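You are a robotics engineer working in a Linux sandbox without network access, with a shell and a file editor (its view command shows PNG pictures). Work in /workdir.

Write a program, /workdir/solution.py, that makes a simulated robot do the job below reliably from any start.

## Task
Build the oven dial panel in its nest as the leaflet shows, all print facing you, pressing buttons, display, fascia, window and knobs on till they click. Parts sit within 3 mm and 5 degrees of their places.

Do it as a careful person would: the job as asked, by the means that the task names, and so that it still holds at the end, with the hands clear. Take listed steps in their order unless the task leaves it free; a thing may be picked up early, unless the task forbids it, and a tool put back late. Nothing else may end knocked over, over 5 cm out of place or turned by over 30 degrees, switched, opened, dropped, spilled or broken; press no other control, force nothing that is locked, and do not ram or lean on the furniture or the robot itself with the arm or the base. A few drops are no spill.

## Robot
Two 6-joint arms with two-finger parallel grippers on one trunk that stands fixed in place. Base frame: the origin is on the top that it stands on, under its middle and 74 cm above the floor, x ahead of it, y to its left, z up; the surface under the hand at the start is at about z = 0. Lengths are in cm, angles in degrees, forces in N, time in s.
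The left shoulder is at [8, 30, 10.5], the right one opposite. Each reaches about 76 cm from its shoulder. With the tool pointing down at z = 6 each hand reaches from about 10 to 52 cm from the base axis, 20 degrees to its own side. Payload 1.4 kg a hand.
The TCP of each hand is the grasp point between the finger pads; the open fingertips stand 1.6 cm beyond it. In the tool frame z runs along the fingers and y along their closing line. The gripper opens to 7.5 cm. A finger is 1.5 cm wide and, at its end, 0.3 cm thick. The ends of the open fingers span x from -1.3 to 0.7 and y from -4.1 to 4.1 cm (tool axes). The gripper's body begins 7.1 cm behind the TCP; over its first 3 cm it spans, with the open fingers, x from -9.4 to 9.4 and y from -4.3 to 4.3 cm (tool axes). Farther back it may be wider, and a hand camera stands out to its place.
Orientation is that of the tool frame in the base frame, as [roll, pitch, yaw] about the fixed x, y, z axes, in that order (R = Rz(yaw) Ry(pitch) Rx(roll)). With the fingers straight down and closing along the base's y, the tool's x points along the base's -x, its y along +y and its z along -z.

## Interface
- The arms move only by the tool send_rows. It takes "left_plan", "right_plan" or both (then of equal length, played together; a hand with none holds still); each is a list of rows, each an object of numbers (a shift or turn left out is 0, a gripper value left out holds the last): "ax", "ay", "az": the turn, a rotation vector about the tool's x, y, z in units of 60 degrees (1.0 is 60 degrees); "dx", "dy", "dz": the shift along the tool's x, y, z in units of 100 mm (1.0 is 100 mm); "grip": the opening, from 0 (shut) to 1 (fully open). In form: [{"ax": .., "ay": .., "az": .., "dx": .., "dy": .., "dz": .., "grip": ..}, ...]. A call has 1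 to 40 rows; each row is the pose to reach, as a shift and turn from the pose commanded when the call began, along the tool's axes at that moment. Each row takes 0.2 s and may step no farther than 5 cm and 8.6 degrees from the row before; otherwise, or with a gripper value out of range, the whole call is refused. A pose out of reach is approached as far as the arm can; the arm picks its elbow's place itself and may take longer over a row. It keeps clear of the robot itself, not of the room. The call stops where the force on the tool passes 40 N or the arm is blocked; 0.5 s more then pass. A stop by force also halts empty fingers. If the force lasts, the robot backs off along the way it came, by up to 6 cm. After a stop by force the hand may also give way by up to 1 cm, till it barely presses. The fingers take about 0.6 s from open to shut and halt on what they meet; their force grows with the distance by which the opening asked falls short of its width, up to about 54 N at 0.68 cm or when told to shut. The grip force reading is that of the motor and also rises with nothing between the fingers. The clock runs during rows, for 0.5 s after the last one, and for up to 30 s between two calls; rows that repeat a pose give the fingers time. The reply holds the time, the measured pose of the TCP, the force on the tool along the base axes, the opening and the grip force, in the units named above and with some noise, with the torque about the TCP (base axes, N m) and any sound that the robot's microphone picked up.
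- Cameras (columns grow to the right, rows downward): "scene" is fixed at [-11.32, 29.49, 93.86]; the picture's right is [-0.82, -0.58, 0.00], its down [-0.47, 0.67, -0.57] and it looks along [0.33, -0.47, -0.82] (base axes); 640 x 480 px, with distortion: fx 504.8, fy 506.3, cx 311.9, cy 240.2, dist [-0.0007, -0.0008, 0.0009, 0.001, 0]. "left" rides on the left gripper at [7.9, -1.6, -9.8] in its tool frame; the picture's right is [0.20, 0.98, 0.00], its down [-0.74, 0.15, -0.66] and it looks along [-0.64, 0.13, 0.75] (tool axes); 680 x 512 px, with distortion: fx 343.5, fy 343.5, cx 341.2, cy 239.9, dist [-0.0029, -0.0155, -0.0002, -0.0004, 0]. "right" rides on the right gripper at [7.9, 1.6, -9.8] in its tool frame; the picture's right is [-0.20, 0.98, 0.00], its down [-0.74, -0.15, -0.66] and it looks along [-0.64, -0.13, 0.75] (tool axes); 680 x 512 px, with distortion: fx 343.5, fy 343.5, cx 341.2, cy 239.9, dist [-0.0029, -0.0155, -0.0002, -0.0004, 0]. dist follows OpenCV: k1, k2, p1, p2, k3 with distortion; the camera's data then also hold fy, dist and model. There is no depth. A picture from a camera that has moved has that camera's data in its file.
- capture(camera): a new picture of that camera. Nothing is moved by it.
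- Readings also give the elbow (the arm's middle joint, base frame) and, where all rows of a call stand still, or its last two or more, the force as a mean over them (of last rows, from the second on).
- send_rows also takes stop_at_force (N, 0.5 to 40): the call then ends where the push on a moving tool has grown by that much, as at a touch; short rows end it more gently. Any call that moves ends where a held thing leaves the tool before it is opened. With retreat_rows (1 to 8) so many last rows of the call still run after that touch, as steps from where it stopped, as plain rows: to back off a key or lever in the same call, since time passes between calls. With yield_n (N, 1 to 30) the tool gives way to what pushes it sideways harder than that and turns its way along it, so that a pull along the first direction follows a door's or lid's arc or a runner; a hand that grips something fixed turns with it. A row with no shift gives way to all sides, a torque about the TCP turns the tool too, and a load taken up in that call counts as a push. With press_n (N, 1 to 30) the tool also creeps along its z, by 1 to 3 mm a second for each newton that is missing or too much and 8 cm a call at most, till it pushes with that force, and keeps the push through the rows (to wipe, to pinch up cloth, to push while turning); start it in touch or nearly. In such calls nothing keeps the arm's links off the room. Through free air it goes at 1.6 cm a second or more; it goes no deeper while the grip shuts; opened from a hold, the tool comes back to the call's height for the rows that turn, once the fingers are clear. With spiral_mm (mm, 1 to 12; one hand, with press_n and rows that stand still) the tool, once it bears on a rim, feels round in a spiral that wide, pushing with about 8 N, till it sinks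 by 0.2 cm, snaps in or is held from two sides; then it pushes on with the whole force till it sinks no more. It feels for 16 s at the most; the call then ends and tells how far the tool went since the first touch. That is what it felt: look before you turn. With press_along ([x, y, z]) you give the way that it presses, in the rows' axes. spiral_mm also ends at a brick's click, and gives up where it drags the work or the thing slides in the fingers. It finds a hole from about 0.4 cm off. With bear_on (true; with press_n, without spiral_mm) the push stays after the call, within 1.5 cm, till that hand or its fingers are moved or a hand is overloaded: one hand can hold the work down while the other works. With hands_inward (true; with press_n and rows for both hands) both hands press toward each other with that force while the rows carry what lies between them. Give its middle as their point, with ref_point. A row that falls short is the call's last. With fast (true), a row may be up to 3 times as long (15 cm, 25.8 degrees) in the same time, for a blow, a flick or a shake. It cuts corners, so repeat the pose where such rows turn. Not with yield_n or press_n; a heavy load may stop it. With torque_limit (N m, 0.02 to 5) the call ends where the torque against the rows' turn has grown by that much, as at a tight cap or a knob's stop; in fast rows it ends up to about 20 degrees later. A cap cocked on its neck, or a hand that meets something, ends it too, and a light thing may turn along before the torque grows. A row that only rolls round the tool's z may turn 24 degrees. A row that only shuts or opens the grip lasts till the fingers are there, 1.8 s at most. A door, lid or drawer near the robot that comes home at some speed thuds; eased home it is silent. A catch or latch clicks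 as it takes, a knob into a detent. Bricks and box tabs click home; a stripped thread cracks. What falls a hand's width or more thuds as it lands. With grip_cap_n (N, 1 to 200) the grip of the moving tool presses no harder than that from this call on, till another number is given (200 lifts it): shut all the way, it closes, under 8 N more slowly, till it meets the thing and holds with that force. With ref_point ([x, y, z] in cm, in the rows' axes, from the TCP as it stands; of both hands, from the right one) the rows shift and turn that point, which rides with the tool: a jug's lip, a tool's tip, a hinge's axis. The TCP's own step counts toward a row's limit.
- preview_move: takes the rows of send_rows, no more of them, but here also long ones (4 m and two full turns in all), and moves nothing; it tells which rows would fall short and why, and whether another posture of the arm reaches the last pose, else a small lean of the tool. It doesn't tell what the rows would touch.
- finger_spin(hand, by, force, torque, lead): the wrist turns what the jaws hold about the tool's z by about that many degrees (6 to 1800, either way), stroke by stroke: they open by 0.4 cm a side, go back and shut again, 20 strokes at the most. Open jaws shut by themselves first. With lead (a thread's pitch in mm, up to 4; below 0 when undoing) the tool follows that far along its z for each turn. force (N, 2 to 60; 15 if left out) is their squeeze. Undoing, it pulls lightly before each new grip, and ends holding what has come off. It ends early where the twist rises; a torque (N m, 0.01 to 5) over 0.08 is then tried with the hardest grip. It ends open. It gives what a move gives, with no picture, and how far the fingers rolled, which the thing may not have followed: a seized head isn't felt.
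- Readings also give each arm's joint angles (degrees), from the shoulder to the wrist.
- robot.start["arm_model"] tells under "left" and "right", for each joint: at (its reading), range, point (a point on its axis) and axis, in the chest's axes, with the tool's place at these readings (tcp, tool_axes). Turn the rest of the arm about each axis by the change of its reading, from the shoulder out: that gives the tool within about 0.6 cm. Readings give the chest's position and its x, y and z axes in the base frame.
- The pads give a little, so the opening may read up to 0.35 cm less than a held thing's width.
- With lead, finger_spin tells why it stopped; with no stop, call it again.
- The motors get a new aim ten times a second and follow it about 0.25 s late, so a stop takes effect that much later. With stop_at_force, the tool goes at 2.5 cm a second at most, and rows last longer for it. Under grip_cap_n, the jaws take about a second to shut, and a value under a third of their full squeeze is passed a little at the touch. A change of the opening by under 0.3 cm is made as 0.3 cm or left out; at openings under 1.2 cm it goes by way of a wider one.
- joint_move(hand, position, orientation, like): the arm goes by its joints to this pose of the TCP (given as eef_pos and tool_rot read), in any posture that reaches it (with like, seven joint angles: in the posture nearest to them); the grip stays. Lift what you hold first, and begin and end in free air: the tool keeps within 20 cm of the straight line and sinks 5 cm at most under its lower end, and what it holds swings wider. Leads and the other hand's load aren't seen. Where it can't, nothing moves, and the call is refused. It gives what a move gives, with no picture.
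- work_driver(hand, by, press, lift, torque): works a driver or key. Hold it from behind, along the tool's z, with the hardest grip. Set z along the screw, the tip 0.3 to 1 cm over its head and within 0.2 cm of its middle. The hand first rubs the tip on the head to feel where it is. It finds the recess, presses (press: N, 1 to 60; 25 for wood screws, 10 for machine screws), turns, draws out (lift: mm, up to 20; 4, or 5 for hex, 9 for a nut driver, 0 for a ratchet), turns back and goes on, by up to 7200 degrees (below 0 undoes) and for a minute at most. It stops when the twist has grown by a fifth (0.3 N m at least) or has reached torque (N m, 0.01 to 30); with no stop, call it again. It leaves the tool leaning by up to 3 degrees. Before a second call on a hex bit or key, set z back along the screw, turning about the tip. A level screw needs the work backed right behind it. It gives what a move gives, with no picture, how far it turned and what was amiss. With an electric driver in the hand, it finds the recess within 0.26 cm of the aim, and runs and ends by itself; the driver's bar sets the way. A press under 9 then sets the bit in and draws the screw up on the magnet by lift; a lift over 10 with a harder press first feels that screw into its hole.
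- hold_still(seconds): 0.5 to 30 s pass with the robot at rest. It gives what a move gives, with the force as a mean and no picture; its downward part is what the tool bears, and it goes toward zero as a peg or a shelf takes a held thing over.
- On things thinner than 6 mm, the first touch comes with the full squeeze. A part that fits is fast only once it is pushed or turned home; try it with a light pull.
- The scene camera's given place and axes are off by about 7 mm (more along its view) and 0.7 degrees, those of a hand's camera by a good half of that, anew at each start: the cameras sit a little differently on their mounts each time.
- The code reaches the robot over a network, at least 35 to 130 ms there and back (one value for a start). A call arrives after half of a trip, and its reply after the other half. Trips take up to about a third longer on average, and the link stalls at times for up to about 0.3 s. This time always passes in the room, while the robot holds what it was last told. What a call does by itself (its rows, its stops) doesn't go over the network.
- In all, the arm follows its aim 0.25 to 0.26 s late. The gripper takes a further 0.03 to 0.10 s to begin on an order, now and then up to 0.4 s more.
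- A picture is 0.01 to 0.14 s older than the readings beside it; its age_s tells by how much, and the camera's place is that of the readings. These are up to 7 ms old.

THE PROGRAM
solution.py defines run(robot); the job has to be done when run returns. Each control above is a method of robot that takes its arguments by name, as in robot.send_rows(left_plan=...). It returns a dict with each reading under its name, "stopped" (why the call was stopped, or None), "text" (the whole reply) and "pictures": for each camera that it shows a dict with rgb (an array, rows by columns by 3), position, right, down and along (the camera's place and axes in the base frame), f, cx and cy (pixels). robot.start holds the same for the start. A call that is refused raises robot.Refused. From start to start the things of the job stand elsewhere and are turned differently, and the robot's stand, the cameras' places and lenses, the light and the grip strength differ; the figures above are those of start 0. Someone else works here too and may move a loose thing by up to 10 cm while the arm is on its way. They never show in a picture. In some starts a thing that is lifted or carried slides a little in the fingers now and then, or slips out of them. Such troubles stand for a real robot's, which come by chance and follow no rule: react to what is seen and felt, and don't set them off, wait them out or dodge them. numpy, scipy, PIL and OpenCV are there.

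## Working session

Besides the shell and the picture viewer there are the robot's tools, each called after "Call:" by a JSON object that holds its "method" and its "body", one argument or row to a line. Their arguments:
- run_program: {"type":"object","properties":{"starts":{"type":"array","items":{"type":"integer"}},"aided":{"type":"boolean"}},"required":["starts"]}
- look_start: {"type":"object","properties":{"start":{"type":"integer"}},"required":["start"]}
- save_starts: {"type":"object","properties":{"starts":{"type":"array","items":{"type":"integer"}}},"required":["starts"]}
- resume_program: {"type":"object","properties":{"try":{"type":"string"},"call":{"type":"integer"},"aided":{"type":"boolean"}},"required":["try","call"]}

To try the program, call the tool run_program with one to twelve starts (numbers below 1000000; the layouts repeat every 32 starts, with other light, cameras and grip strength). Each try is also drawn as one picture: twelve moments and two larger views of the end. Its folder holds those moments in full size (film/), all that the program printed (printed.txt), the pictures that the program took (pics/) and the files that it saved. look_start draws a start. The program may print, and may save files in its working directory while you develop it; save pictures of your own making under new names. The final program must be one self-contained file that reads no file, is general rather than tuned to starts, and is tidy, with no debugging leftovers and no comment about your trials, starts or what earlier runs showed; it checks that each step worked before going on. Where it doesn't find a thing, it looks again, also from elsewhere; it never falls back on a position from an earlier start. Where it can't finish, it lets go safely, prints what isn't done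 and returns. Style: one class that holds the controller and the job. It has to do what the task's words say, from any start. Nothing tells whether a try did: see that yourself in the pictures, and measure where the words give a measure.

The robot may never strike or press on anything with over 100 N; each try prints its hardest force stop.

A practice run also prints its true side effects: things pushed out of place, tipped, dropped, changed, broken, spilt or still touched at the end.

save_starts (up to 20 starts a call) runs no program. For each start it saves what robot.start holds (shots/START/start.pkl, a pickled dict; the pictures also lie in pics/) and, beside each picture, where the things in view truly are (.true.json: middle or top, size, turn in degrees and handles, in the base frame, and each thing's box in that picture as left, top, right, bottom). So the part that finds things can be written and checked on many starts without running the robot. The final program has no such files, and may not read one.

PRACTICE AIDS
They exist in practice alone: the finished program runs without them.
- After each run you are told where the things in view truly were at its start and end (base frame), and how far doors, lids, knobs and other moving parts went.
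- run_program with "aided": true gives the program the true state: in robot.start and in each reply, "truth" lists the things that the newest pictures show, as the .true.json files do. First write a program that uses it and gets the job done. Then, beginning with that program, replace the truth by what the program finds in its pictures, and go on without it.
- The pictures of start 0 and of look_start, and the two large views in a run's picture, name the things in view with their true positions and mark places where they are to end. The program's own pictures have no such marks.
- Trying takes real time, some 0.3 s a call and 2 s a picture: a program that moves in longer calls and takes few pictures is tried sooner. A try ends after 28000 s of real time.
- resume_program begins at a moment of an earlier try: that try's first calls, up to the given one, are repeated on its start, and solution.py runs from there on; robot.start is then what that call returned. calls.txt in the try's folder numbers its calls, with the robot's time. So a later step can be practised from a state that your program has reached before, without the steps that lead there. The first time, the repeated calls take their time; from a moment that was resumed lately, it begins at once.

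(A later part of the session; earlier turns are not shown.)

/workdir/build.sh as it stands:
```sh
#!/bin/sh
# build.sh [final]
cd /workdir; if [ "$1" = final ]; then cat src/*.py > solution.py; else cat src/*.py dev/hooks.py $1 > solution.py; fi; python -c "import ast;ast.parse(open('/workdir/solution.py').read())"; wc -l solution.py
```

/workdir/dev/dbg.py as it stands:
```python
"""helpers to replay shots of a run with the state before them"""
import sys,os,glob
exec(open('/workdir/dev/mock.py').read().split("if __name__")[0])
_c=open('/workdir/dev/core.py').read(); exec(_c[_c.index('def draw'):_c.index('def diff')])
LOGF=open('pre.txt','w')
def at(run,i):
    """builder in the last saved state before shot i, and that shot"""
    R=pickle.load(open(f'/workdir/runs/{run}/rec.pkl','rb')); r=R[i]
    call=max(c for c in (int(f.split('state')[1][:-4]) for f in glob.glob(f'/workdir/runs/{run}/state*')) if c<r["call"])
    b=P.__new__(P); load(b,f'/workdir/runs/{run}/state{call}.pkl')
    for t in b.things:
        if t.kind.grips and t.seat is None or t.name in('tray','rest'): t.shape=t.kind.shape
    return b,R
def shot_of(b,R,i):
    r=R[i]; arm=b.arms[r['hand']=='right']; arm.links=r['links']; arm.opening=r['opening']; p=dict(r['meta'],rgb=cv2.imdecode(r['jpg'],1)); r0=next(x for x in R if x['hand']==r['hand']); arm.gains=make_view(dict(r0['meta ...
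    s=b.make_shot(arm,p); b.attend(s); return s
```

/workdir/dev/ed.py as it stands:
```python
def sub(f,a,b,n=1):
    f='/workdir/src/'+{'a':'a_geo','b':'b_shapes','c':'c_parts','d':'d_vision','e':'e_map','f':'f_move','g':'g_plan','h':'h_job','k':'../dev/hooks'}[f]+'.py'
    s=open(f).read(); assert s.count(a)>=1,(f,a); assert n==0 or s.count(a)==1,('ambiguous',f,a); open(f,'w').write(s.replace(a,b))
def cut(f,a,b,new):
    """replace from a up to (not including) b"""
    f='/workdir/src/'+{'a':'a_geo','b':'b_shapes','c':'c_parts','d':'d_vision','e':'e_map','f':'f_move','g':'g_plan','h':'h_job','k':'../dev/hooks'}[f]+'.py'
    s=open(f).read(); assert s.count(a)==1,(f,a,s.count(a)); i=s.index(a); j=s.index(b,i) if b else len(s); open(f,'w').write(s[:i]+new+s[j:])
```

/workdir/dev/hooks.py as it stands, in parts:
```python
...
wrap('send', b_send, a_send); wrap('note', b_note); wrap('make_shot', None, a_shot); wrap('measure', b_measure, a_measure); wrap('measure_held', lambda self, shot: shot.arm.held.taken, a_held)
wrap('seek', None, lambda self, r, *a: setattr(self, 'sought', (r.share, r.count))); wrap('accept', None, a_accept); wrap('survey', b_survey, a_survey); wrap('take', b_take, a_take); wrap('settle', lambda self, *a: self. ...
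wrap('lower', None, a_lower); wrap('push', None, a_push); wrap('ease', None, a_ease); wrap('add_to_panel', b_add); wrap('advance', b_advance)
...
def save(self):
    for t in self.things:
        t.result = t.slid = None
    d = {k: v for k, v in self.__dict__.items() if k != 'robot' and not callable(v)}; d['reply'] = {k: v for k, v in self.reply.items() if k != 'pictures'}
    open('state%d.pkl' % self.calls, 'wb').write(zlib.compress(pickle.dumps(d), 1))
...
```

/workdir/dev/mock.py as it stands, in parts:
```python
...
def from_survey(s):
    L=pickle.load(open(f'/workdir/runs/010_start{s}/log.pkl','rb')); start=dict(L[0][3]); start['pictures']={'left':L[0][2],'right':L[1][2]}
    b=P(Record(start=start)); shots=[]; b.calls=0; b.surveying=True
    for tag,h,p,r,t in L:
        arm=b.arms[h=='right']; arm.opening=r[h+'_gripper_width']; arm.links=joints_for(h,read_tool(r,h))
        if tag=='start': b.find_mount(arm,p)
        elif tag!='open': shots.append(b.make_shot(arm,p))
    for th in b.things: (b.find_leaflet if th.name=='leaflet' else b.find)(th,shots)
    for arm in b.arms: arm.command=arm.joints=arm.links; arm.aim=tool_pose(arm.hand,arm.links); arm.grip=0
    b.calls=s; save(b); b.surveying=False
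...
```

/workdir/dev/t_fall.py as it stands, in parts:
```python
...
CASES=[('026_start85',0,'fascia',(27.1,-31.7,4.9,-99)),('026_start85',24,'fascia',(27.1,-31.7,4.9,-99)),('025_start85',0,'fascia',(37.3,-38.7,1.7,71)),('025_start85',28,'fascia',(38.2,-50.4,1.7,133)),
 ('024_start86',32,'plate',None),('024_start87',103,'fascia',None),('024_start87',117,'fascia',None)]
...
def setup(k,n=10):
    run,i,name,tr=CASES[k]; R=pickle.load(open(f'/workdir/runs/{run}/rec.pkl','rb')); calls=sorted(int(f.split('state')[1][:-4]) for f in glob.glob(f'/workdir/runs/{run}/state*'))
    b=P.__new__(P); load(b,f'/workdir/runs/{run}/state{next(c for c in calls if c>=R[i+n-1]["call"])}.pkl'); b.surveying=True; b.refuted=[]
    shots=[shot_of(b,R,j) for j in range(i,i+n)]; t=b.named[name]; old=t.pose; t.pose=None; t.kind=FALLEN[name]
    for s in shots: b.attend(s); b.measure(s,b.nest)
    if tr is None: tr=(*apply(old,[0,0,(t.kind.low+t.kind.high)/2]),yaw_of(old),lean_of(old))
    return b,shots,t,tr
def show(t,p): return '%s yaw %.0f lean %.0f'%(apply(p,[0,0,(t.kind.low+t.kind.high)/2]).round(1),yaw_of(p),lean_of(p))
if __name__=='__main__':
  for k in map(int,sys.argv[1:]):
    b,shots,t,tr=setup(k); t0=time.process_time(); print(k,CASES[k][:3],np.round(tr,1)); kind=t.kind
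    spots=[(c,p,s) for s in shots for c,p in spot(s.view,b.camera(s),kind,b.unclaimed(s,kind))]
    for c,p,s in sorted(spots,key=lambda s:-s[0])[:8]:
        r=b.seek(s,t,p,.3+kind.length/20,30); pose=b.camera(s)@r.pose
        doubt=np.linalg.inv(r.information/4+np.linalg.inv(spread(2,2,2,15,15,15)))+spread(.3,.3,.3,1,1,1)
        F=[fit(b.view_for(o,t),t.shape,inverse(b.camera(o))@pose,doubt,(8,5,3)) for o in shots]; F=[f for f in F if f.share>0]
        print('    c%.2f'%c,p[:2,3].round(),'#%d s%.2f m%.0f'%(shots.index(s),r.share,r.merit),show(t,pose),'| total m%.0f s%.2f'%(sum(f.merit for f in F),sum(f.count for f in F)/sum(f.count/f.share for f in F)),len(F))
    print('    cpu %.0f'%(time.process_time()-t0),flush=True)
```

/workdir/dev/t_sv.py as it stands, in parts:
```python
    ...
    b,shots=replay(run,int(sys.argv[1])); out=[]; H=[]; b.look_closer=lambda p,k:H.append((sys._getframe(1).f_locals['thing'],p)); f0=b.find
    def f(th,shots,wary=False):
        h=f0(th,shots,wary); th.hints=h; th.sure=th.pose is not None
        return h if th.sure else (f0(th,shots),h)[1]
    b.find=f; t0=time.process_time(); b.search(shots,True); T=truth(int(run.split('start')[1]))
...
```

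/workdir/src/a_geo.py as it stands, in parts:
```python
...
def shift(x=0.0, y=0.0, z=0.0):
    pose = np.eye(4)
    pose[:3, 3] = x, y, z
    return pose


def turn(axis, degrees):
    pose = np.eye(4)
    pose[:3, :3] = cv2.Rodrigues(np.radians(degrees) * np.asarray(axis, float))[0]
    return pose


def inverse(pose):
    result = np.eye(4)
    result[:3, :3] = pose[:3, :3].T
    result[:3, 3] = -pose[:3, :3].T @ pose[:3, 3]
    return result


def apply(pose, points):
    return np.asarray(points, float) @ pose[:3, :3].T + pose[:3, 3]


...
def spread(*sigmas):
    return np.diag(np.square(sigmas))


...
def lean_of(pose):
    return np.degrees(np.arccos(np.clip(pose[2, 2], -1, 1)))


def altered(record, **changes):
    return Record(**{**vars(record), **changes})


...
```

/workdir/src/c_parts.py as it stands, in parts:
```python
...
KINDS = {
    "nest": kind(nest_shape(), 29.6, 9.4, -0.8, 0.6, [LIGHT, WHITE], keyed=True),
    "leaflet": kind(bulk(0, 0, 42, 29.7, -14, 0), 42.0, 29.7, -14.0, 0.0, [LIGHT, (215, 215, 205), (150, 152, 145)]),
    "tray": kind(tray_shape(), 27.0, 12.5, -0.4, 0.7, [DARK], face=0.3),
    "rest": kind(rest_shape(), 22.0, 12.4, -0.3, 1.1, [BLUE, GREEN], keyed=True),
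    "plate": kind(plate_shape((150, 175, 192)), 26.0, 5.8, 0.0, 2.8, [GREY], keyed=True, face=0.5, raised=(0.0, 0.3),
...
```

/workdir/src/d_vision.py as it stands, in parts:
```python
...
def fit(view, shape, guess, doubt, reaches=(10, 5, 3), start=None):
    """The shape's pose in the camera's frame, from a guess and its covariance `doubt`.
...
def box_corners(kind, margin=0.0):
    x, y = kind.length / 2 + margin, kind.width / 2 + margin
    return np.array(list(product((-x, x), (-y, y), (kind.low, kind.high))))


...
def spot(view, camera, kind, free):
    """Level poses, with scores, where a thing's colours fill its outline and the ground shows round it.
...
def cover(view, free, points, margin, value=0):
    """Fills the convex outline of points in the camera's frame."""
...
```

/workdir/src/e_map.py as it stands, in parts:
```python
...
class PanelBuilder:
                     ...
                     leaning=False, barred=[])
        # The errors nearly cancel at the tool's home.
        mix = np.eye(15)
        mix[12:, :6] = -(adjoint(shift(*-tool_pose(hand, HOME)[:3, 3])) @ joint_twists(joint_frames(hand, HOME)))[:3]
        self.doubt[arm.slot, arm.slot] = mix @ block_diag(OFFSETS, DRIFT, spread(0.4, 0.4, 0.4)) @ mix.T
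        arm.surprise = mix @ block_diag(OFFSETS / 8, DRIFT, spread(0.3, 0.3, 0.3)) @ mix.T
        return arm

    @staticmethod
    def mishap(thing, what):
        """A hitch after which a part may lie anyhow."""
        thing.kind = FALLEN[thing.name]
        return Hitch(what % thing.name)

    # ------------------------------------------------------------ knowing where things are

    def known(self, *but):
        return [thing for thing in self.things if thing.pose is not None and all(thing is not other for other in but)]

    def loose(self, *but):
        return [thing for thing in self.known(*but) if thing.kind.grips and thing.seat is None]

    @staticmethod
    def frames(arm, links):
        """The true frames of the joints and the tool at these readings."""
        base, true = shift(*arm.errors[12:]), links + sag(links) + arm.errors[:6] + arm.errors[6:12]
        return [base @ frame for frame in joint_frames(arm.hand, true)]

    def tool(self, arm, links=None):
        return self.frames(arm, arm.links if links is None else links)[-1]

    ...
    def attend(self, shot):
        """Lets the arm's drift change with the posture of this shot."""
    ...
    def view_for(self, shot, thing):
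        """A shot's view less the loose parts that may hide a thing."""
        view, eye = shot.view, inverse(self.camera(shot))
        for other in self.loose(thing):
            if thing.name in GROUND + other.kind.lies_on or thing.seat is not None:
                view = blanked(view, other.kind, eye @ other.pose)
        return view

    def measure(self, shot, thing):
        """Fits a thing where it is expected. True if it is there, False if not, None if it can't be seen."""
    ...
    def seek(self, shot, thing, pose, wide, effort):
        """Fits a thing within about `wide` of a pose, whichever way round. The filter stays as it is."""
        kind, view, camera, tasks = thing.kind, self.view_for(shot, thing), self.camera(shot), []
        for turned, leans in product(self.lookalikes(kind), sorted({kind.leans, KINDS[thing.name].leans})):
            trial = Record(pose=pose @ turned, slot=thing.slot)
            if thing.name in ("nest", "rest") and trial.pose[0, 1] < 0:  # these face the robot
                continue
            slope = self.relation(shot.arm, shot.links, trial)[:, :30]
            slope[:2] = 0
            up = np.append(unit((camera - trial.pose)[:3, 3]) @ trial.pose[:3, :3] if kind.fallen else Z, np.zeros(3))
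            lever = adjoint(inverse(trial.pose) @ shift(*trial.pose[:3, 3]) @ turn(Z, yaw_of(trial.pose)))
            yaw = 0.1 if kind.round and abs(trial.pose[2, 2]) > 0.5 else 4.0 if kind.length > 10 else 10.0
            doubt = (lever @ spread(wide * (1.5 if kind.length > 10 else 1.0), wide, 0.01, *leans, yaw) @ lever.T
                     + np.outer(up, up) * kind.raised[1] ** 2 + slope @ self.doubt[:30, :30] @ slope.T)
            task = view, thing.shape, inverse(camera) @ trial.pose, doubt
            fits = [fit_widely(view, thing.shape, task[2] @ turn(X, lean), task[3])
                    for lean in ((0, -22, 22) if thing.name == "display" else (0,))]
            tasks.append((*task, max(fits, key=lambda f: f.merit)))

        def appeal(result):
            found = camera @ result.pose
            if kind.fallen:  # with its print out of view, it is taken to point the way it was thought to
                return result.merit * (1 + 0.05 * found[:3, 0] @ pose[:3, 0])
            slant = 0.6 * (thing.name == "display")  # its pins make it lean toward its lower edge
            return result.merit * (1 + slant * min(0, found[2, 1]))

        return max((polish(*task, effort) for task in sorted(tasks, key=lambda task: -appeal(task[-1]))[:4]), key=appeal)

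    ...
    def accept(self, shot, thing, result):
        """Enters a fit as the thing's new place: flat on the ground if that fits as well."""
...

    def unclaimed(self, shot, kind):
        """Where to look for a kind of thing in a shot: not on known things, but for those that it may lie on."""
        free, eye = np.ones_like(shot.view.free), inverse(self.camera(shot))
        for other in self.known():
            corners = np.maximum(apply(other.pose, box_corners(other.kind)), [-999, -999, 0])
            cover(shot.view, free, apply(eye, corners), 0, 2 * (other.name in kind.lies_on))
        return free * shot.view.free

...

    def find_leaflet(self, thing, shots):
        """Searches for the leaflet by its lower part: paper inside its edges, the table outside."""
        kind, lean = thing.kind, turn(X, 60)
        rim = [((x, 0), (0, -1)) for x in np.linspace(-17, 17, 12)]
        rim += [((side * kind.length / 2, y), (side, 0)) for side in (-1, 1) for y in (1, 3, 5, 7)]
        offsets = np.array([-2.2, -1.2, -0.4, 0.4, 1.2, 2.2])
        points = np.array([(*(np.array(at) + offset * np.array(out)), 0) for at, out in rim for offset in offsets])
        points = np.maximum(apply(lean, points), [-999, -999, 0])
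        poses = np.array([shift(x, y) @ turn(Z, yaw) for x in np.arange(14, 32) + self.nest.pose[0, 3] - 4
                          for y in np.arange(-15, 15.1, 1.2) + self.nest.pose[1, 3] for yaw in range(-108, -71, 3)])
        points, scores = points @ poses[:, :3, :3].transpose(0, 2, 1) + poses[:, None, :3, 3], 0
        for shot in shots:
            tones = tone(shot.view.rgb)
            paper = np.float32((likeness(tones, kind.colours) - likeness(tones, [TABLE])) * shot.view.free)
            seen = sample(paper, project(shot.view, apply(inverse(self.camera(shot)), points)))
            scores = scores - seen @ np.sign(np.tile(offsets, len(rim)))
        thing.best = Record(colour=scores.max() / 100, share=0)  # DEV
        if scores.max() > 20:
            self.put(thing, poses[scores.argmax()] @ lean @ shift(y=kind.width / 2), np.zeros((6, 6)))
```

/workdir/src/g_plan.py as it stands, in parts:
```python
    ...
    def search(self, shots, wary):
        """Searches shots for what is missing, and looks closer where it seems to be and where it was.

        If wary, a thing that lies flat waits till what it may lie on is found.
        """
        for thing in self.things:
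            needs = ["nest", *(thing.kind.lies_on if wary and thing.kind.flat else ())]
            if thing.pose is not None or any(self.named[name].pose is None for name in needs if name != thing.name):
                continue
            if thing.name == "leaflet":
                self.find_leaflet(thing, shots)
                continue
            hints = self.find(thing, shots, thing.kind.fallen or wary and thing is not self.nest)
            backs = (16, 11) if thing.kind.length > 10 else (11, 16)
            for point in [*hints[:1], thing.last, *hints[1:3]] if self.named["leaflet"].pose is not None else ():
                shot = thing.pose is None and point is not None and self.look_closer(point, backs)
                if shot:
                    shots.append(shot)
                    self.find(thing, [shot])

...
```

```bash
cd /workdir/dev && sed -i 's/shots.index(s)/[o is s for o in shots].index(True)/' t_fall.py; export OMP_NUM_THREADS=1 OPENBLAS_NUM_THREADS=1; (python t_fall.py 0 2 4 6 > /tmp/o1.txt 2>&1 & python t_fall.py 1 3 5 7 10 16 > /tmp/o2.txt 2>&1; wait); cat /tmp/o1.txt /tmp/o2.txt
```

```text
0 ('026_start85', 0, 'fascia') [ 27.1 -31.7   4.9 -99. ]
    c0.56 [ 26. -33.] #6 s0.48 m136 [ 26.3 -30.8   1.5] yaw -99 lean 5 | total m293 s0.32 6
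    c0.54 [ 26. -39.] #6 s0.37 m63 [ 26.2 -32.3   3.6] yaw -95 lean 162 | total m143 s0.26 6
    c0.53 [ 15. -59.] #5 s0.68 m133 [ 13.7 -59.4  -0.2] yaw 95 lean 89 | total m144 s0.26 3
    c0.52 [ 21. -59.] #5 s0.50 m67 [ 21.5 -58.4   1.8] yaw 90 lean 86 | total m117 s0.35 4
    c0.52 [ 27. -25.] #6 s0.76 m336 [ 26.9 -31.8   4.8] yaw -99 lean 20 | total m1390 s0.74 6
    c0.51 [ 27. -33.] #4 s0.55 m186 [ 27.1 -32.2   4.7] yaw -99 lean 19 | total m1386 s0.74 6
    c0.46 [ 24. -45.] #5 s0.26 m39 [ 23.4 -44.3   4.8] yaw 75 lean 23 | total m90 s0.20 5
    c0.44 [ 29. -27.] #4 s0.44 m118 [ 27.2 -30.5   4.2] yaw -99 lean 18 | total m393 s0.38 6
    cpu 73
2 ('025_start85', 0, 'fascia') [ 37.3 -38.7   1.7  71. ]
    c0.59 [ 37. -39.] #7 s0.88 m334 [ 37.2 -38.9   1.6] yaw 71 lean 179 | total m1017 s0.78 5
    c0.55 [ 21. -59.] #5 s0.54 m73 [ 21.6 -59.    1.5] yaw 93 lean 90 | total m116 s0.35 4
    c0.54 [ 15. -59.] #5 s0.60 m103 [ 14.2 -58.9   1.6] yaw 94 lean 74 | total m108 s0.23 3
    c0.46 [ 36. -42.] #6 s0.76 m225 [ 37.3 -38.9   0.9] yaw 71 lean 179 | total m979 s0.76 5
    c0.46 [ 21. -53.] #5 s0.54 m75 [ 21.6 -58.5   1.5] yaw -90 lean 84 | total m108 s0.33 4
    c0.45 [ 36. -44.] #7 s0.88 m329 [ 37.2 -38.9   1.6] yaw 71 lean 179 | total m1021 s0.78 5
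    c0.43 [ 40. -33.] #7 s0.40 m91 [ 37.5 -38.    1.6] yaw 71 lean 1 | total m286 s0.36 5
    c0.37 [ 34. -48.] #6 s0.29 m37 [ 35.6 -43.8   1.2] yaw 71 lean 177 | total m145 s0.30 5
    cpu 59
4 ('024_start86', 32, 'plate') [16.1 59.9  1.4 59.6  0. ]
    c0.86 [16. 60.] #0 s0.59 m121 [16.  60.1  1.8] yaw 60 lean 1 | total m321 s0.68 3
    c0.69 [19. 65.] #0 s0.60 m125 [16.  60.1  1.1] yaw 60 lean 2 | total m322 s0.68 3
    c0.68 [31. 25.] #9 s0.36 m40 [30.4 20.2  5.4] yaw 91 lean 1 | total m60 s0.18 6
    c0.67 [39. 87.] #0 s0.21 m10 [42.1 87.8  2.1] yaw -1 lean 8 | total m19 s0.20 3
    c0.63 [30. 31.] #9 s0.40 m42 [30.4 27.4  8.3] yaw 90 lean 32 | total m75 s0.22 6
    c0.61 [31. 19.] #9 s0.36 m41 [30.4 20.2  5.5] yaw 91 lean 1 | total m64 s0.19 6
    c0.58 [ 59. -38.] #4 s0.24 m13 [ 57.3 -38.9   2.1] yaw 1 lean 0 | total m18 s0.14 3
    c0.58 [30. 27.] #1 s0.34 m35 [29.7 26.9  4.5] yaw 91 lean 4 | total m55 s0.16 6
    cpu 15
6 ('024_start87', 117, 'fascia') [41.9 -4.1  1.6 94.6  0. ]
    c0.78 [42. -4.] #4 s0.72 m319 [42.  -4.2  1.2] yaw 94 lean 3 | total m747 s0.73 6
    c0.61 [ 43. -10.] #4 s0.72 m319 [41.9 -4.2  1.4] yaw 95 lean 1 | total m745 s0.73 6
    c0.60 [41. -0.] #9 s0.77 m295 [41.8 -4.1  1.6] yaw 95 lean 0 | total m734 s0.72 6
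    c0.56 [41.  2.] #4 s0.73 m320 [41.9 -4.2  1.4] yaw 95 lean 1 | total m745 s0.73 6
    c0.51 [41.  5.] #9 s0.28 m48 [40.9  7.6  1.4] yaw 94 lean 1 | total m118 s0.24 6
    c0.46 [22. -7.] #9 s0.68 m102 [22.2 -4.4  2.4] yaw 96 lean 93 | total m259 s0.44 6
    c0.40 [ 22. -11.] #8 s0.57 m63 [21.6 -5.9  1.9] yaw 92 lean 95 | total m96 s0.28 7
    c0.38 [ 22. -12.] #7 s0.53 m69 [23.1 -9.6  4.2] yaw 101 lean 83 | total m78 s0.22 7
    cpu 63
1 ('026_start85', 24, 'fascia') [ 27.1 -31.7   4.9 -99. ]
    c0.56 [ 26. -33.] #6 s0.48 m135 [ 26.4 -30.8   1.6] yaw -99 lean 5 | total m297 s0.32 6
    c0.53 [ 26. -39.] #6 s0.37 m64 [ 26.1 -32.8   2.7] yaw 86 lean 159 | total m134 s0.25 6
    c0.53 [ 27. -33.] #4 s0.56 m188 [ 26.8 -33.4   3.4] yaw 81 lean 14 | total m329 s0.34 6
    c0.53 [ 15. -59.] #5 s0.70 m140 [ 13.8 -59.5  -0.6] yaw 95 lean 89 | total m157 s0.29 3
    c0.52 [ 21. -59.] #5 s0.57 m84 [ 21.8 -58.5   1.3] yaw -90 lean 84 | total m127 s0.36 4
    c0.51 [ 27. -25.] #6 s0.53 m160 [ 26.9 -31.2   3.9] yaw -99 lean 19 | total m1189 s0.66 6
    c0.47 [ 29. -28.] #4 s0.44 m113 [ 27.2 -31.3   3.9] yaw -98 lean 19 | total m706 s0.50 6
    c0.45 [ 24. -45.] #5 s0.28 m47 [ 24.7 -43.5   3.2] yaw -103 lean 15 | total m161 s0.26 5
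    cpu 73
3 ('025_start85', 28, 'fascia') [ 38.2 -50.4   1.7 133. ]
    c0.55 [ 21. -59.] #5 s0.48 m62 [ 21.6 -58.4   1.7] yaw -91 lean 84 | total m153 s0.38 4
    c0.53 [ 15. -59.] #5 s0.69 m134 [ 13.8 -60.    0.8] yaw -85 lean 90 | total m148 s0.30 3
    c0.45 [ 21. -53.] #5 s0.30 m42 [ 20.4 -58.3   3.1] yaw 90 lean 164 | total m96 s0.26 4
    c0.41 [ 38. -51.] #6 s0.91 m345 [ 38.  -50.4   1.9] yaw 133 lean 178 | total m607 s0.67 4
    c0.38 [ 33. -46.] #6 s0.69 m126 [ 37.2 -51.2   1.4] yaw 134 lean 83 | total m222 s0.38 4
    c0.36 [ 35. -47.] #7 s0.61 m116 [ 38.1 -50.6   1.2] yaw 133 lean 179 | total m551 s0.61 4
    c0.35 [ 22. -56.] #6 s0.69 m113 [ 22.8 -58.3  -1.1] yaw 95 lean 89 | total m190 s0.44 4
    c0.32 [ 40. -51.] #7 s0.60 m143 [ 37.6 -50.8  -0.7] yaw 133 lean 24 | total m279 s0.36 5
    cpu 79
5 ('024_start87', 103, 'fascia') [43.8 -6.2  1.7 93.8  0. ]
    c0.78 [44. -6.] #4 s0.78 m366 [43.7 -6.2  1.6] yaw 94 lean 0 | total m730 s0.76 6
    c0.61 [ 44. -12.] #4 s0.78 m367 [43.7 -6.2  1.6] yaw 94 lean 0 | total m731 s0.76 6
    c0.56 [43. -1.] #4 s0.78 m368 [43.7 -6.2  1.6] yaw 94 lean 0 | total m730 s0.76 6
    c0.50 [43.  0.] #9 s0.78 m253 [43.8 -6.3  1.5] yaw 94 lean 0 | total m727 s0.75 6
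    c0.48 [43. -6.] #9 s0.77 m251 [43.8 -6.3  1.5] yaw 94 lean 0 | total m727 s0.75 6
    c0.46 [22. -7.] #9 s0.67 m99 [22.3 -4.3  3.3] yaw 96 lean 93 | total m238 s0.38 6
    c0.39 [ 22. -11.] #8 s0.60 m67 [21.4 -5.2  0.2] yaw 91 lean 85 | total m271 s0.49 7
    c0.39 [ 22. -11.] #7 s0.51 m69 [22.7 -9.1  3.3] yaw 102 lean 85 | total m79 s0.21 7
    cpu 60
7 ('023_start5', 45, 'plate') [ 24.9  17.1   1.6 113.    1. ]
    c0.71 [25. 18.] #3 s0.70 m154 [24.8 17.   1.2] yaw 114 lean 6 | total m497 s0.67 5
    c0.65 [28. 10.] #4 s0.50 m62 [24.9 17.2 -0.8] yaw 113 lean 1 | total m226 s0.43 5
    c0.61 [ 49. -82.] #5 s0.18 m11 [ 44.2 -82.1   4.1] yaw 1 lean 3 | total m18 s0.16 3
    c0.61 [57. 44.] #2 s0.30 m29 [57.2 43.9  0.3] yaw 180 lean 37 | total m31 s0.18 4
    c0.61 [26. 44.] #1 s0.15 m6 [32.  44.7  3.4] yaw -179 lean 0 | total m11 s0.10 4
    c0.60 [25. 17.] #4 s0.54 m71 [25.2 17.2  0. ] yaw 113 lean 16 | total m239 s0.45 5
    c0.58 [ 25. -52.] #6 s0.41 m54 [ 25.3 -51.5   2.6] yaw 92 lean 0 | total m188 s0.41 5
    c0.57 [27. 12.] #3 s0.69 m152 [24.8 17.1  1.2] yaw 114 lean 6 | total m498 s0.67 5
    cpu 16
10 ('023_start10', 43, 'plate') [ 26.1  18.    2.1 -79.   14. ]
    c0.73 [26. 18.] #3 s0.64 m127 [25.9 18.1  1.9] yaw -79 lean 18 | total m354 s0.56 5
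    c0.70 [52. 49.] #2 s0.17 m10 [55.6 48.2  3.4] yaw -2 lean 15 | total m18 s0.14 4
    c0.68 [47. 49.] #2 s0.14 m7 [47.7 48.2  2.7] yaw 180 lean 5 | total m10 s0.12 3
    c0.67 [59. 49.] #2 s0.17 m10 [52.9 48.1  5.8] yaw -2 lean 26 | total m15 s0.15 4
    c0.66 [27. 49.] #1 s0.14 m6 [23.3 48.7  2.6] yaw -179 lean 11 | total m13 s0.12 4
    c0.64 [ 54. -78.] #5 s0.13 m4 [ 53.5 -78.4   2.7] yaw 3 lean 12 | total m20 s0.17 3
    c0.62 [ 47. -78.] #5 s0.22 m11 [ 41.6 -78.6   2.7] yaw -1 lean 17 | total m25 s0.21 3
    c0.61 [ 30. -18.] #6 s0.33 m36 [ 29.3 -19.1   4.6] yaw 90 lean 3 | total m53 s0.16 6
    cpu 14
16 ('023_start16', 46, 'plate') [  32.2   45.1    3.2 -116.    18. ]
    c0.72 [32. 44.] #1 s0.61 m127 [32.1 45.   3. ] yaw -116 lean 17 | total m274 s0.49 5
    c0.66 [35. 50.] #1 s0.26 m23 [33.6 44.5  2.1] yaw -110 lean 1 | total m64 s0.22 5
    c0.66 [41. 87.] #0 s0.15 m6 [43.5 87.4  2.6] yaw -1 lean 9 | total m10 s0.15 3
    c0.66 [35. 87.] #0 s0.18 m6 [38.  87.4  2.2] yaw -180 lean 21 | total m9 s0.13 3
    c0.65 [29. 87.] #0 s0.12 m4 [33.6 87.   3.4] yaw -0 lean 0 | total m6 s0.08 3
    c0.62 [29. 38.] #1 s0.20 m13 [29.7 39.3  2.3] yaw 67 lean 24 | total m28 s0.13 6
    c0.61 [29. 38.] #2 s0.19 m11 [30.3 42.5  0.5] yaw 66 lean 23 | total m25 s0.13 5
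    c0.60 [31. 32.] #9 s0.48 m42 [30.2 24.6  9.3] yaw 90 lean 36 | total m54 s0.16 6
    cpu 14
```

```bash
cd /workdir/dev && cat > /tmp/e2.py <<'EOF'
from ed import *
cut('e','''    @staticmethod
    def lookalikes(kind):''','''            trial = Record(pose=pose @ turned''','''    @staticmethod
    def lookalikes(kind, anyhow):
        """Turns that leave a thing's outline much as it is; if it may lie anyhow, also those that upset it."""
        turns = [np.eye(4)]
        if anyhow and kind.upsets:
            turns += [turn(X, angle) for angle in (90, 180, 270)]
            turns += [turn(Z, yaw) @ turn(X, 90) for yaw in range(30, 360, 30) if kind.round and yaw != 180]
        middle = shift(z=kind.low / 2)
        return [middle @ turned @ inverse(middle) @ turn(Z, yaw) for turned in turns for yaw in (0, 180)[:1 + kind.keyed]]

    def seek(self, shot, thing, pose, wide, effort, anyhow=False):
        """Fits a thing within about `wide` of a pose, whichever way round. The filter stays as it is."""
        kind, view, camera, tasks = thing.kind, self.view_for(shot, thing), self.camera(shot), []
        for turned, leans in product(self.lookalikes(kind, anyhow), sorted({kind.leans, KINDS[thing.name].leans})):
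''')
cut('e','''    def unclaimed(self''','''    def find_leaflet''','''    def spots(self, shots, kind):
        """The likeliest places of a kind of thing by its colours: not on known things, but those it may lie on."""
        found = []
        for shot in shots:
            free, eye = np.ones_like(shot.view.free), inverse(self.camera(shot))
            for other in self.known():
                corners = np.maximum(apply(other.pose, box_corners(other.kind)), [-999, -999, 0])
                cover(shot.view, free, apply(eye, corners), 0, 2 * (other.name in kind.lies_on))
            found += [(*one, shot) for one in spot(shot.view, self.camera(shot), kind, free * shot.view.free)]
        return sorted(found, key=lambda one: -one[0])[:12]

    def trust(self, thing, pose):
        """Less for each time that a thing turned out not to be at this place."""
        return 0.4 ** sum(name == thing.name and np.hypot(*(at - pose[:2, 3])) < 1.5 for name, at in self.refuted)

    def likenesses(self, thing, looks, shots, wary):
        """Fits of a thing in single shots; a score over 1 is convincing. If wary, a faint one from afar isn't."""
        finds = []
        for colour, pose, shot in (one for kind in looks for one in self.spots(shots, kind)):
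            far = np.linalg.norm((self.camera(shot) - pose)[:3, 3]) > 27
            bar, trust = (0.17 if thing.kind.length < 10 else 0.12) * (1.7 if wary and far else 1.0), self.trust(thing, pose)
            if all(colour * trust * 0.8 / bar > other.rank for other in finds):
                result = self.seek(shot, thing, pose, 0.3 + thing.kind.length / 20, 30 if far else 100)
                score = colour * result.share ** 2 / bar
                finds.append(Record(score=score, rank=score * trust, shot=shot, result=result, at=pose[:3, 3]))
                finds[-1].colour, finds[-1].share = colour, result.share  # DEV
        return finds

    def agreements(self, thing, looks, shots, witnesses):
        """Fits of a fallen part, ranked by how well all the witnessing shots bear them out."""
        finds, loose = [], np.linalg.inv(spread(2, 2, 2, 15, 15, 15))
        views = [self.view_for(shot, thing) for shot in witnesses]
        for _, pose, shot in (one for kind in looks for one in self.spots(shots, kind)[:8]):
            result = self.seek(shot, thing, pose, 0.3 + thing.kind.length / 20, 30, anyhow=True)
            for _ in range(2):
                pose = self.camera(shot) @ result.pose
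                doubt = np.linalg.inv(result.information / 4 + loose) + spread(0.3, 0.3, 0.3, 1, 1, 1)
                fits = [fit(view, thing.shape, inverse(self.camera(witness)) @ pose, doubt, (8, 5, 3))
                        for view, witness in zip(views, witnesses)]
                result, shot = max(zip(fits, witnesses), key=lambda pair: pair[0].merit)
            merits = sorted(one.merit for one in fits)
            score = sum(merits[-2:]) / max(sum(one.count / one.share for one in fits if one.merit >= max(merits[-2], 0.01)), 1) / 0.3
            finds.append(Record(score=score, rank=sum(merits) * self.trust(thing, pose), shot=shot, result=result, at=pose[:3, 3]))
            finds[-1].colour, finds[-1].share, finds[-1].merits = sum(merits) / 100, score, merits  # DEV
        return finds

    def find(self, thing, shots, witnesses, wary=False):
        """Searches shots for a thing whose place is unknown, and returns hints of where it may be."""
        kind = thing.kind
        looks = [kind, altered(kind, **kind.askew)] if kind.askew else [kind]
        finds = self.agreements(thing, looks, shots, witnesses) if kind.fallen else self.likenesses(thing, looks, shots, wary)
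        finds.sort(key=lambda find: -find.rank)
        thing.best = Record(colour=finds[0].colour, share=finds[0].share) if finds else Record(colour=0, share=0)  # DEV
        self.finds = finds  # DEV
        if finds and finds[0].score > 1:
            self.attend(finds[0].shot)
            self.accept(finds[0].shot, thing, finds[0].result)
            for shot in witnesses if kind.fallen else shots:
                if shot is not finds[0].shot:
                    self.attend(shot)
                    self.measure(shot, thing)
        return [find.at for i, find in enumerate(finds) if all(np.linalg.norm(find.at - other.at) > 5 for other in finds[:i])]

''')
sub('g','self.find(thing, shots, thing.kind.fallen or wary and thing is not self.nest)','self.find(thing, shots, shots, wary and thing is not self.nest)')
sub('g','self.find(thing, [shot])','self.find(thing, [shot], shots)')
sub('d','''< 68
''','''< 68
    near &= np.hypot(x + 2, y) > 9  # the robot's trunk
''')
sub('k',"    d = {k: v for k, v in self.__dict__.items() if k != 'robot'","    d = {k: v for k, v in self.__dict__.items() if k not in ('robot', 'finds')")
EOF
PYTHONPATH=. python /tmp/e2.py; cd ..; ./build.sh; cd dev; python - <<'EOF'
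s=open('t_fall.py').read()
s=s[:s.index("if __name__=='__main__':")]+'''if __name__=='__main__':
  for k in map(int,sys.argv[1:]):
    b,shots,t,tr=setup(k); t0=time.process_time(); b.find(t,shots,shots)
    print(k,CASES[k][:3],np.round(tr,1),'=>',t.pose is not None and show(t,t.pose),'cpu %.0f'%(time.process_time()-t0))
    print('    ',' | '.join('%s r%.0f s%.2f L%.0f'%(f.at[:2].round(),f.rank,f.score,lean_of(b.camera(f.shot)@f.result.pose)) for i,f in enumerate(b.finds) if i==0 or f.rank<.9*b.finds[i-1].rank)[:200],flush=True)
'''
open('t_fall.py','w').write(s)
s=open('t_sv.py').read()
s=s.replace("def f(th,shots,wary=False):","def f(th,shots,w,wary=False):").replace("f0(th,shots,wary)","f0(th,shots,w,wary)").replace("f0(th,shots)","f0(th,shots,w)"); open('t_sv.py','w').write(s)
s=open('mock.py').read()
s=s.replace("(b.find_leaflet if th.name=='leaflet' else b.find)(th,shots)","b.find_leaflet(th,shots) if th.name=='leaflet' else b.find(th,shots,shots)"); open('mock.py','w').write(s)
EOF
export OMP_NUM_THREADS=1 OPENBLAS_NUM_THREADS=1; (python t_fall.py 0 2 4 6 8 9 11 13 14 > /tmp/o1.txt 2>&1 & python t_fall.py 1 3 5 7 10 12 16 17 > /tmp/o2.txt 2>&1; wait); cat /tmp/o1.txt /tmp/o2.txt
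```

```text
1919 solution.py
Traceback (most recent call last):
  File "/workdir/dev/t_fall.py", line 21, in <module>
    b,shots,t,tr=setup(k); t0=time.process_time(); b.find(t,shots,shots)
                                                   ~~~~~~^^^^^^^^^^^^^^^
  File "/workdir/solution.py", line 1076, in find
    finds = self.agreements(thing, looks, shots, witnesses) if kind.fallen else self.likenesses(thing, looks, shots, wary)
            ~~~~~~~~~~~~~~~^^^^^^^^^^^^^^^^^^^^^^^^^^^^^^^^
  File "/workdir/solution.py", line 1059, in agreements
    result = self.seek(shot, thing, pose, 0.3 + thing.kind.length / 20, 30, anyhow=True)
  File "/workdir/solution.py", line 1824, in g
    if after: after(self, r, c, *a, **k)
              ~~~~~^^^^^^^^^^^^^^^^^^^^^
TypeError: <lambda>() got an unexpected keyword argument 'anyhow'
Traceback (most recent call last):
  File "/workdir/dev/t_fall.py", line 21, in <module>
    b,shots,t,tr=setup(k); t0=time.process_time(); b.find(t,shots,shots)
                                                   ~~~~~~^^^^^^^^^^^^^^^
  File "/workdir/solution.py", line 1076, in find
    finds = self.agreements(thing, looks, shots, witnesses) if kind.fallen else self.likenesses(thing, looks, shots, wary)
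            ~~~~~~~~~~~~~~~^^^^^^^^^^^^^^^^^^^^^^^^^^^^^^^^
  File "/workdir/solution.py", line 1059, in agreements
    result = self.seek(shot, thing, pose, 0.3 + thing.kind.length / 20, 30, anyhow=True)
  File "/workdir/solution.py", line 1824, in g
    if after: after(self, r, c, *a, **k)
              ~~~~~^^^^^^^^^^^^^^^^^^^^^
TypeError: <lambda>() got an unexpected keyword argument 'anyhow'
```

```bash
cd /workdir/dev && sed -i "s/wrap('seek', None, lambda self, r, \*a: /wrap('seek', None, lambda self, r, *a, **k: /" hooks.py && cd .. && ./build.sh && cd dev; export OMP_NUM_THREADS=1 OPENBLAS_NUM_THREADS=1; (timeout 560 python t_fall.py 0 2 4 6 8 9 11 13 14 > /tmp/o1.txt 2>&1 & timeout 560 python t_fall.py 1 3 5 7 10 12 16 17 > /tmp/o2.txt 2>&1; wait); cat /tmp/o1.txt /tmp/o2.txt
```

```text
1919 solution.py
0 ('026_start85', 0, 'fascia') [ 27.1 -31.7   4.9 -99. ] => [ 25.7 -31.7   1.8] yaw -100 lean 13 cpu 76
     [ 26. -32.] r1390 s1.98 L20 | [ 27. -31.] r668 s1.70 L19 | [ 26. -31.] r284 s0.62 L7 | [ 15. -59.] r146 s0.64 L89 | [ 23. -58.] r109 s0.66 L86 | [ 23. -44.] r90 s0.19 L23
2 ('025_start85', 0, 'fascia') [ 37.3 -38.7   1.7  71. ] => [ 37.3 -38.9   1.6] yaw 71 lean 179 cpu 60
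     [ 37. -39.] r1026 s2.32 L179 | [ 38. -38.] r286 s0.53 L2 | [ 36. -44.] r146 s0.34 L174 | [ 20. -59.] r113 s0.65 L95
4 ('024_start86', 32, 'plate') [16.1 59.9  1.4 59.6  0. ] => [16.1 59.9  1.4] yaw 60 lean 0 cpu 16
     [16. 60.] r331 s1.51 L1 | [30. 27.] r72 s0.35 L32 | [30. 20.] r60 s0.29 L2 | [ 57. -39.] r23 s0.11 L3 | [42. 88.] r18 s0.16 L11
6 ('024_start87', 117, 'fascia') [41.9 -4.1  1.6 94.6  0. ] => [41.8 -4.1  1.6] yaw 95 lean 0 cpu 71
     [42. -4.] r745 s1.87 L2 | [24. -4.] r260 s1.48 L94 | [20. -6.] r148 s0.81 L97 | [41.  8.] r119 s0.36 L1 | [21. -9.] r71 s0.50 L84
8 ('023_start5', 45, 'board') [ 45.5  33.2   1.7 -73.    0. ] => [45.4 33.3  1.6] yaw -73 lean 1 cpu 21
     [45. 33.] r648 s1.34 L1 | [49. 22.] r103 s0.30 L4
9 ('023_start5', 45, 'fascia') [ 43.1 -36.8   1.7 -74.    0. ] => [ 43.3 -36.7   1.6] yaw -74 lean 0 cpu 53
     [ 43. -37.] r747 s1.62 L0 | [ 26. -51.] r213 s1.13 L94
11 ('023_start10', 43, 'board') [ 39.   21.1   2.7 -58.    5. ] => False cpu 20
     [39. 21.] r570 s0.91 L4 | [33. 31.] r62 s0.12 L1
13 ('023_start15', 45, 'plate') [21.2 50.2  2.2 41.   4. ] => [21.1 49.9  1.4] yaw 42 lean 2 cpu 17
     [21. 50.] r318 s1.32 L5 | [21. 50.] r274 s1.29 L8 | [31. 14.] r40 s0.21 L9 | [55. 77.] r22 s0.11 L12 | [51. 78.] r16 s0.09 L20
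14 ('023_start15', 45, 'board') [ 33.5  47.7   3.1 -92.    0. ] => [33.5 47.8  3.1] yaw -92 lean 1 cpu 22
     [33. 48.] r788 s1.35 L1 | [33. 36.] r126 s0.20 L11
1 ('026_start85', 24, 'fascia') [ 27.1 -31.7   4.9 -99. ] => [ 25.3 -31.7   1.8] yaw -99 lean 13 cpu 78
     [ 26. -32.] r1389 s2.07 L20 | [ 26. -34.] r330 s0.66 L14 | [ 26. -31.] r296 s0.62 L8 | [ 25. -43.] r215 s0.39 L19 | [ 15. -59.] r151 s0.68 L89
3 ('025_start85', 28, 'fascia') [ 38.2 -50.4   1.7 133. ] => [ 38.  -50.4   1.7] yaw 133 lean 178 cpu 79
     [ 38. -50.] r606 s2.26 L178 | [ 38. -50.] r277 s0.79 L24 | [ 38. -50.] r210 s1.42 L83 | [ 24. -58.] r185 s1.04 L88 | [ 15. -60.] r151 s0.64 L90 | [ 23. -58.] r113 s0.75 L83 | [ 20. -59.] r92 s0.30 L16
5 ('024_start87', 103, 'fascia') [43.8 -6.2  1.7 93.8  0. ] => [43.7 -6.2  1.6] yaw 94 lean 0 cpu 66
     [44. -6.] r731 s2.00 L1 | [20. -5.] r280 s1.37 L86 | [24. -4.] r222 s1.46 L94 | [21. -9.] r79 s0.48 L85
7 ('023_start5', 45, 'plate') [ 24.9  17.1   1.6 113.    1. ] => [24.9 17.1  1.4] yaw 114 lean 4 cpu 20
     [25. 17.] r496 s1.77 L6 | [25. 17.] r428 s1.61 L6 | [25. 17.] r355 s1.12 L2 | [ 25. -52.] r147 s0.52 L1 | [57. 43.] r46 s0.39 L38 | [ 44. -82.] r18 s0.13 L4 | [32. 45.] r11 s0.07 L4
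10 ('023_start10', 43, 'plate') [ 26.1  18.    2.1 -79.   14. ] => [25.9 18.   1.9] yaw -79 lean 18 cpu 16
     [26. 18.] r352 s1.34 L18 | [ 29. -19.] r52 s0.25 L3 | [ 41. -78.] r21 s0.20 L20 | [56. 48.] r18 s0.14 L15 | [53. 48.] r16 s0.12 L35 | [48. 48.] r14 s0.06 L6
12 ('023_start10', 43, 'fascia') [ 42.3 -45.6   1.7 -93.    0. ] => [ 42.5 -45.8   1.6] yaw -93 lean 0 cpu 57
     [ 42. -46.] r684 s1.43 L5 | [ 25. -50.] r175 s1.12 L89 | [ 43. -34.] r110 s0.28 L4
16 ('023_start16', 46, 'plate') [  32.2   45.1    3.2 -116.    18. ] => [32.  45.2  3. ] yaw -116 lean 22 cpu 16
     [32. 45.] r274 s1.22 L18 | [33. 45.] r112 s0.42 L3 | [30. 24.] r54 s0.52 L36 | [31. 42.] r29 s0.12 L25 | [37. 87.] r19 s0.25 L30 | [44. 87.] r10 s0.08 L11
17 ('023_start16', 46, 'board') [ 20.8  50.6   1.7 -88.    0. ] => [20.8 50.6  1.6] yaw -88 lean 1 cpu 37
     [21. 51.] r848 s1.28 L1 | [21. 36.] r77 s0.18 L22
```

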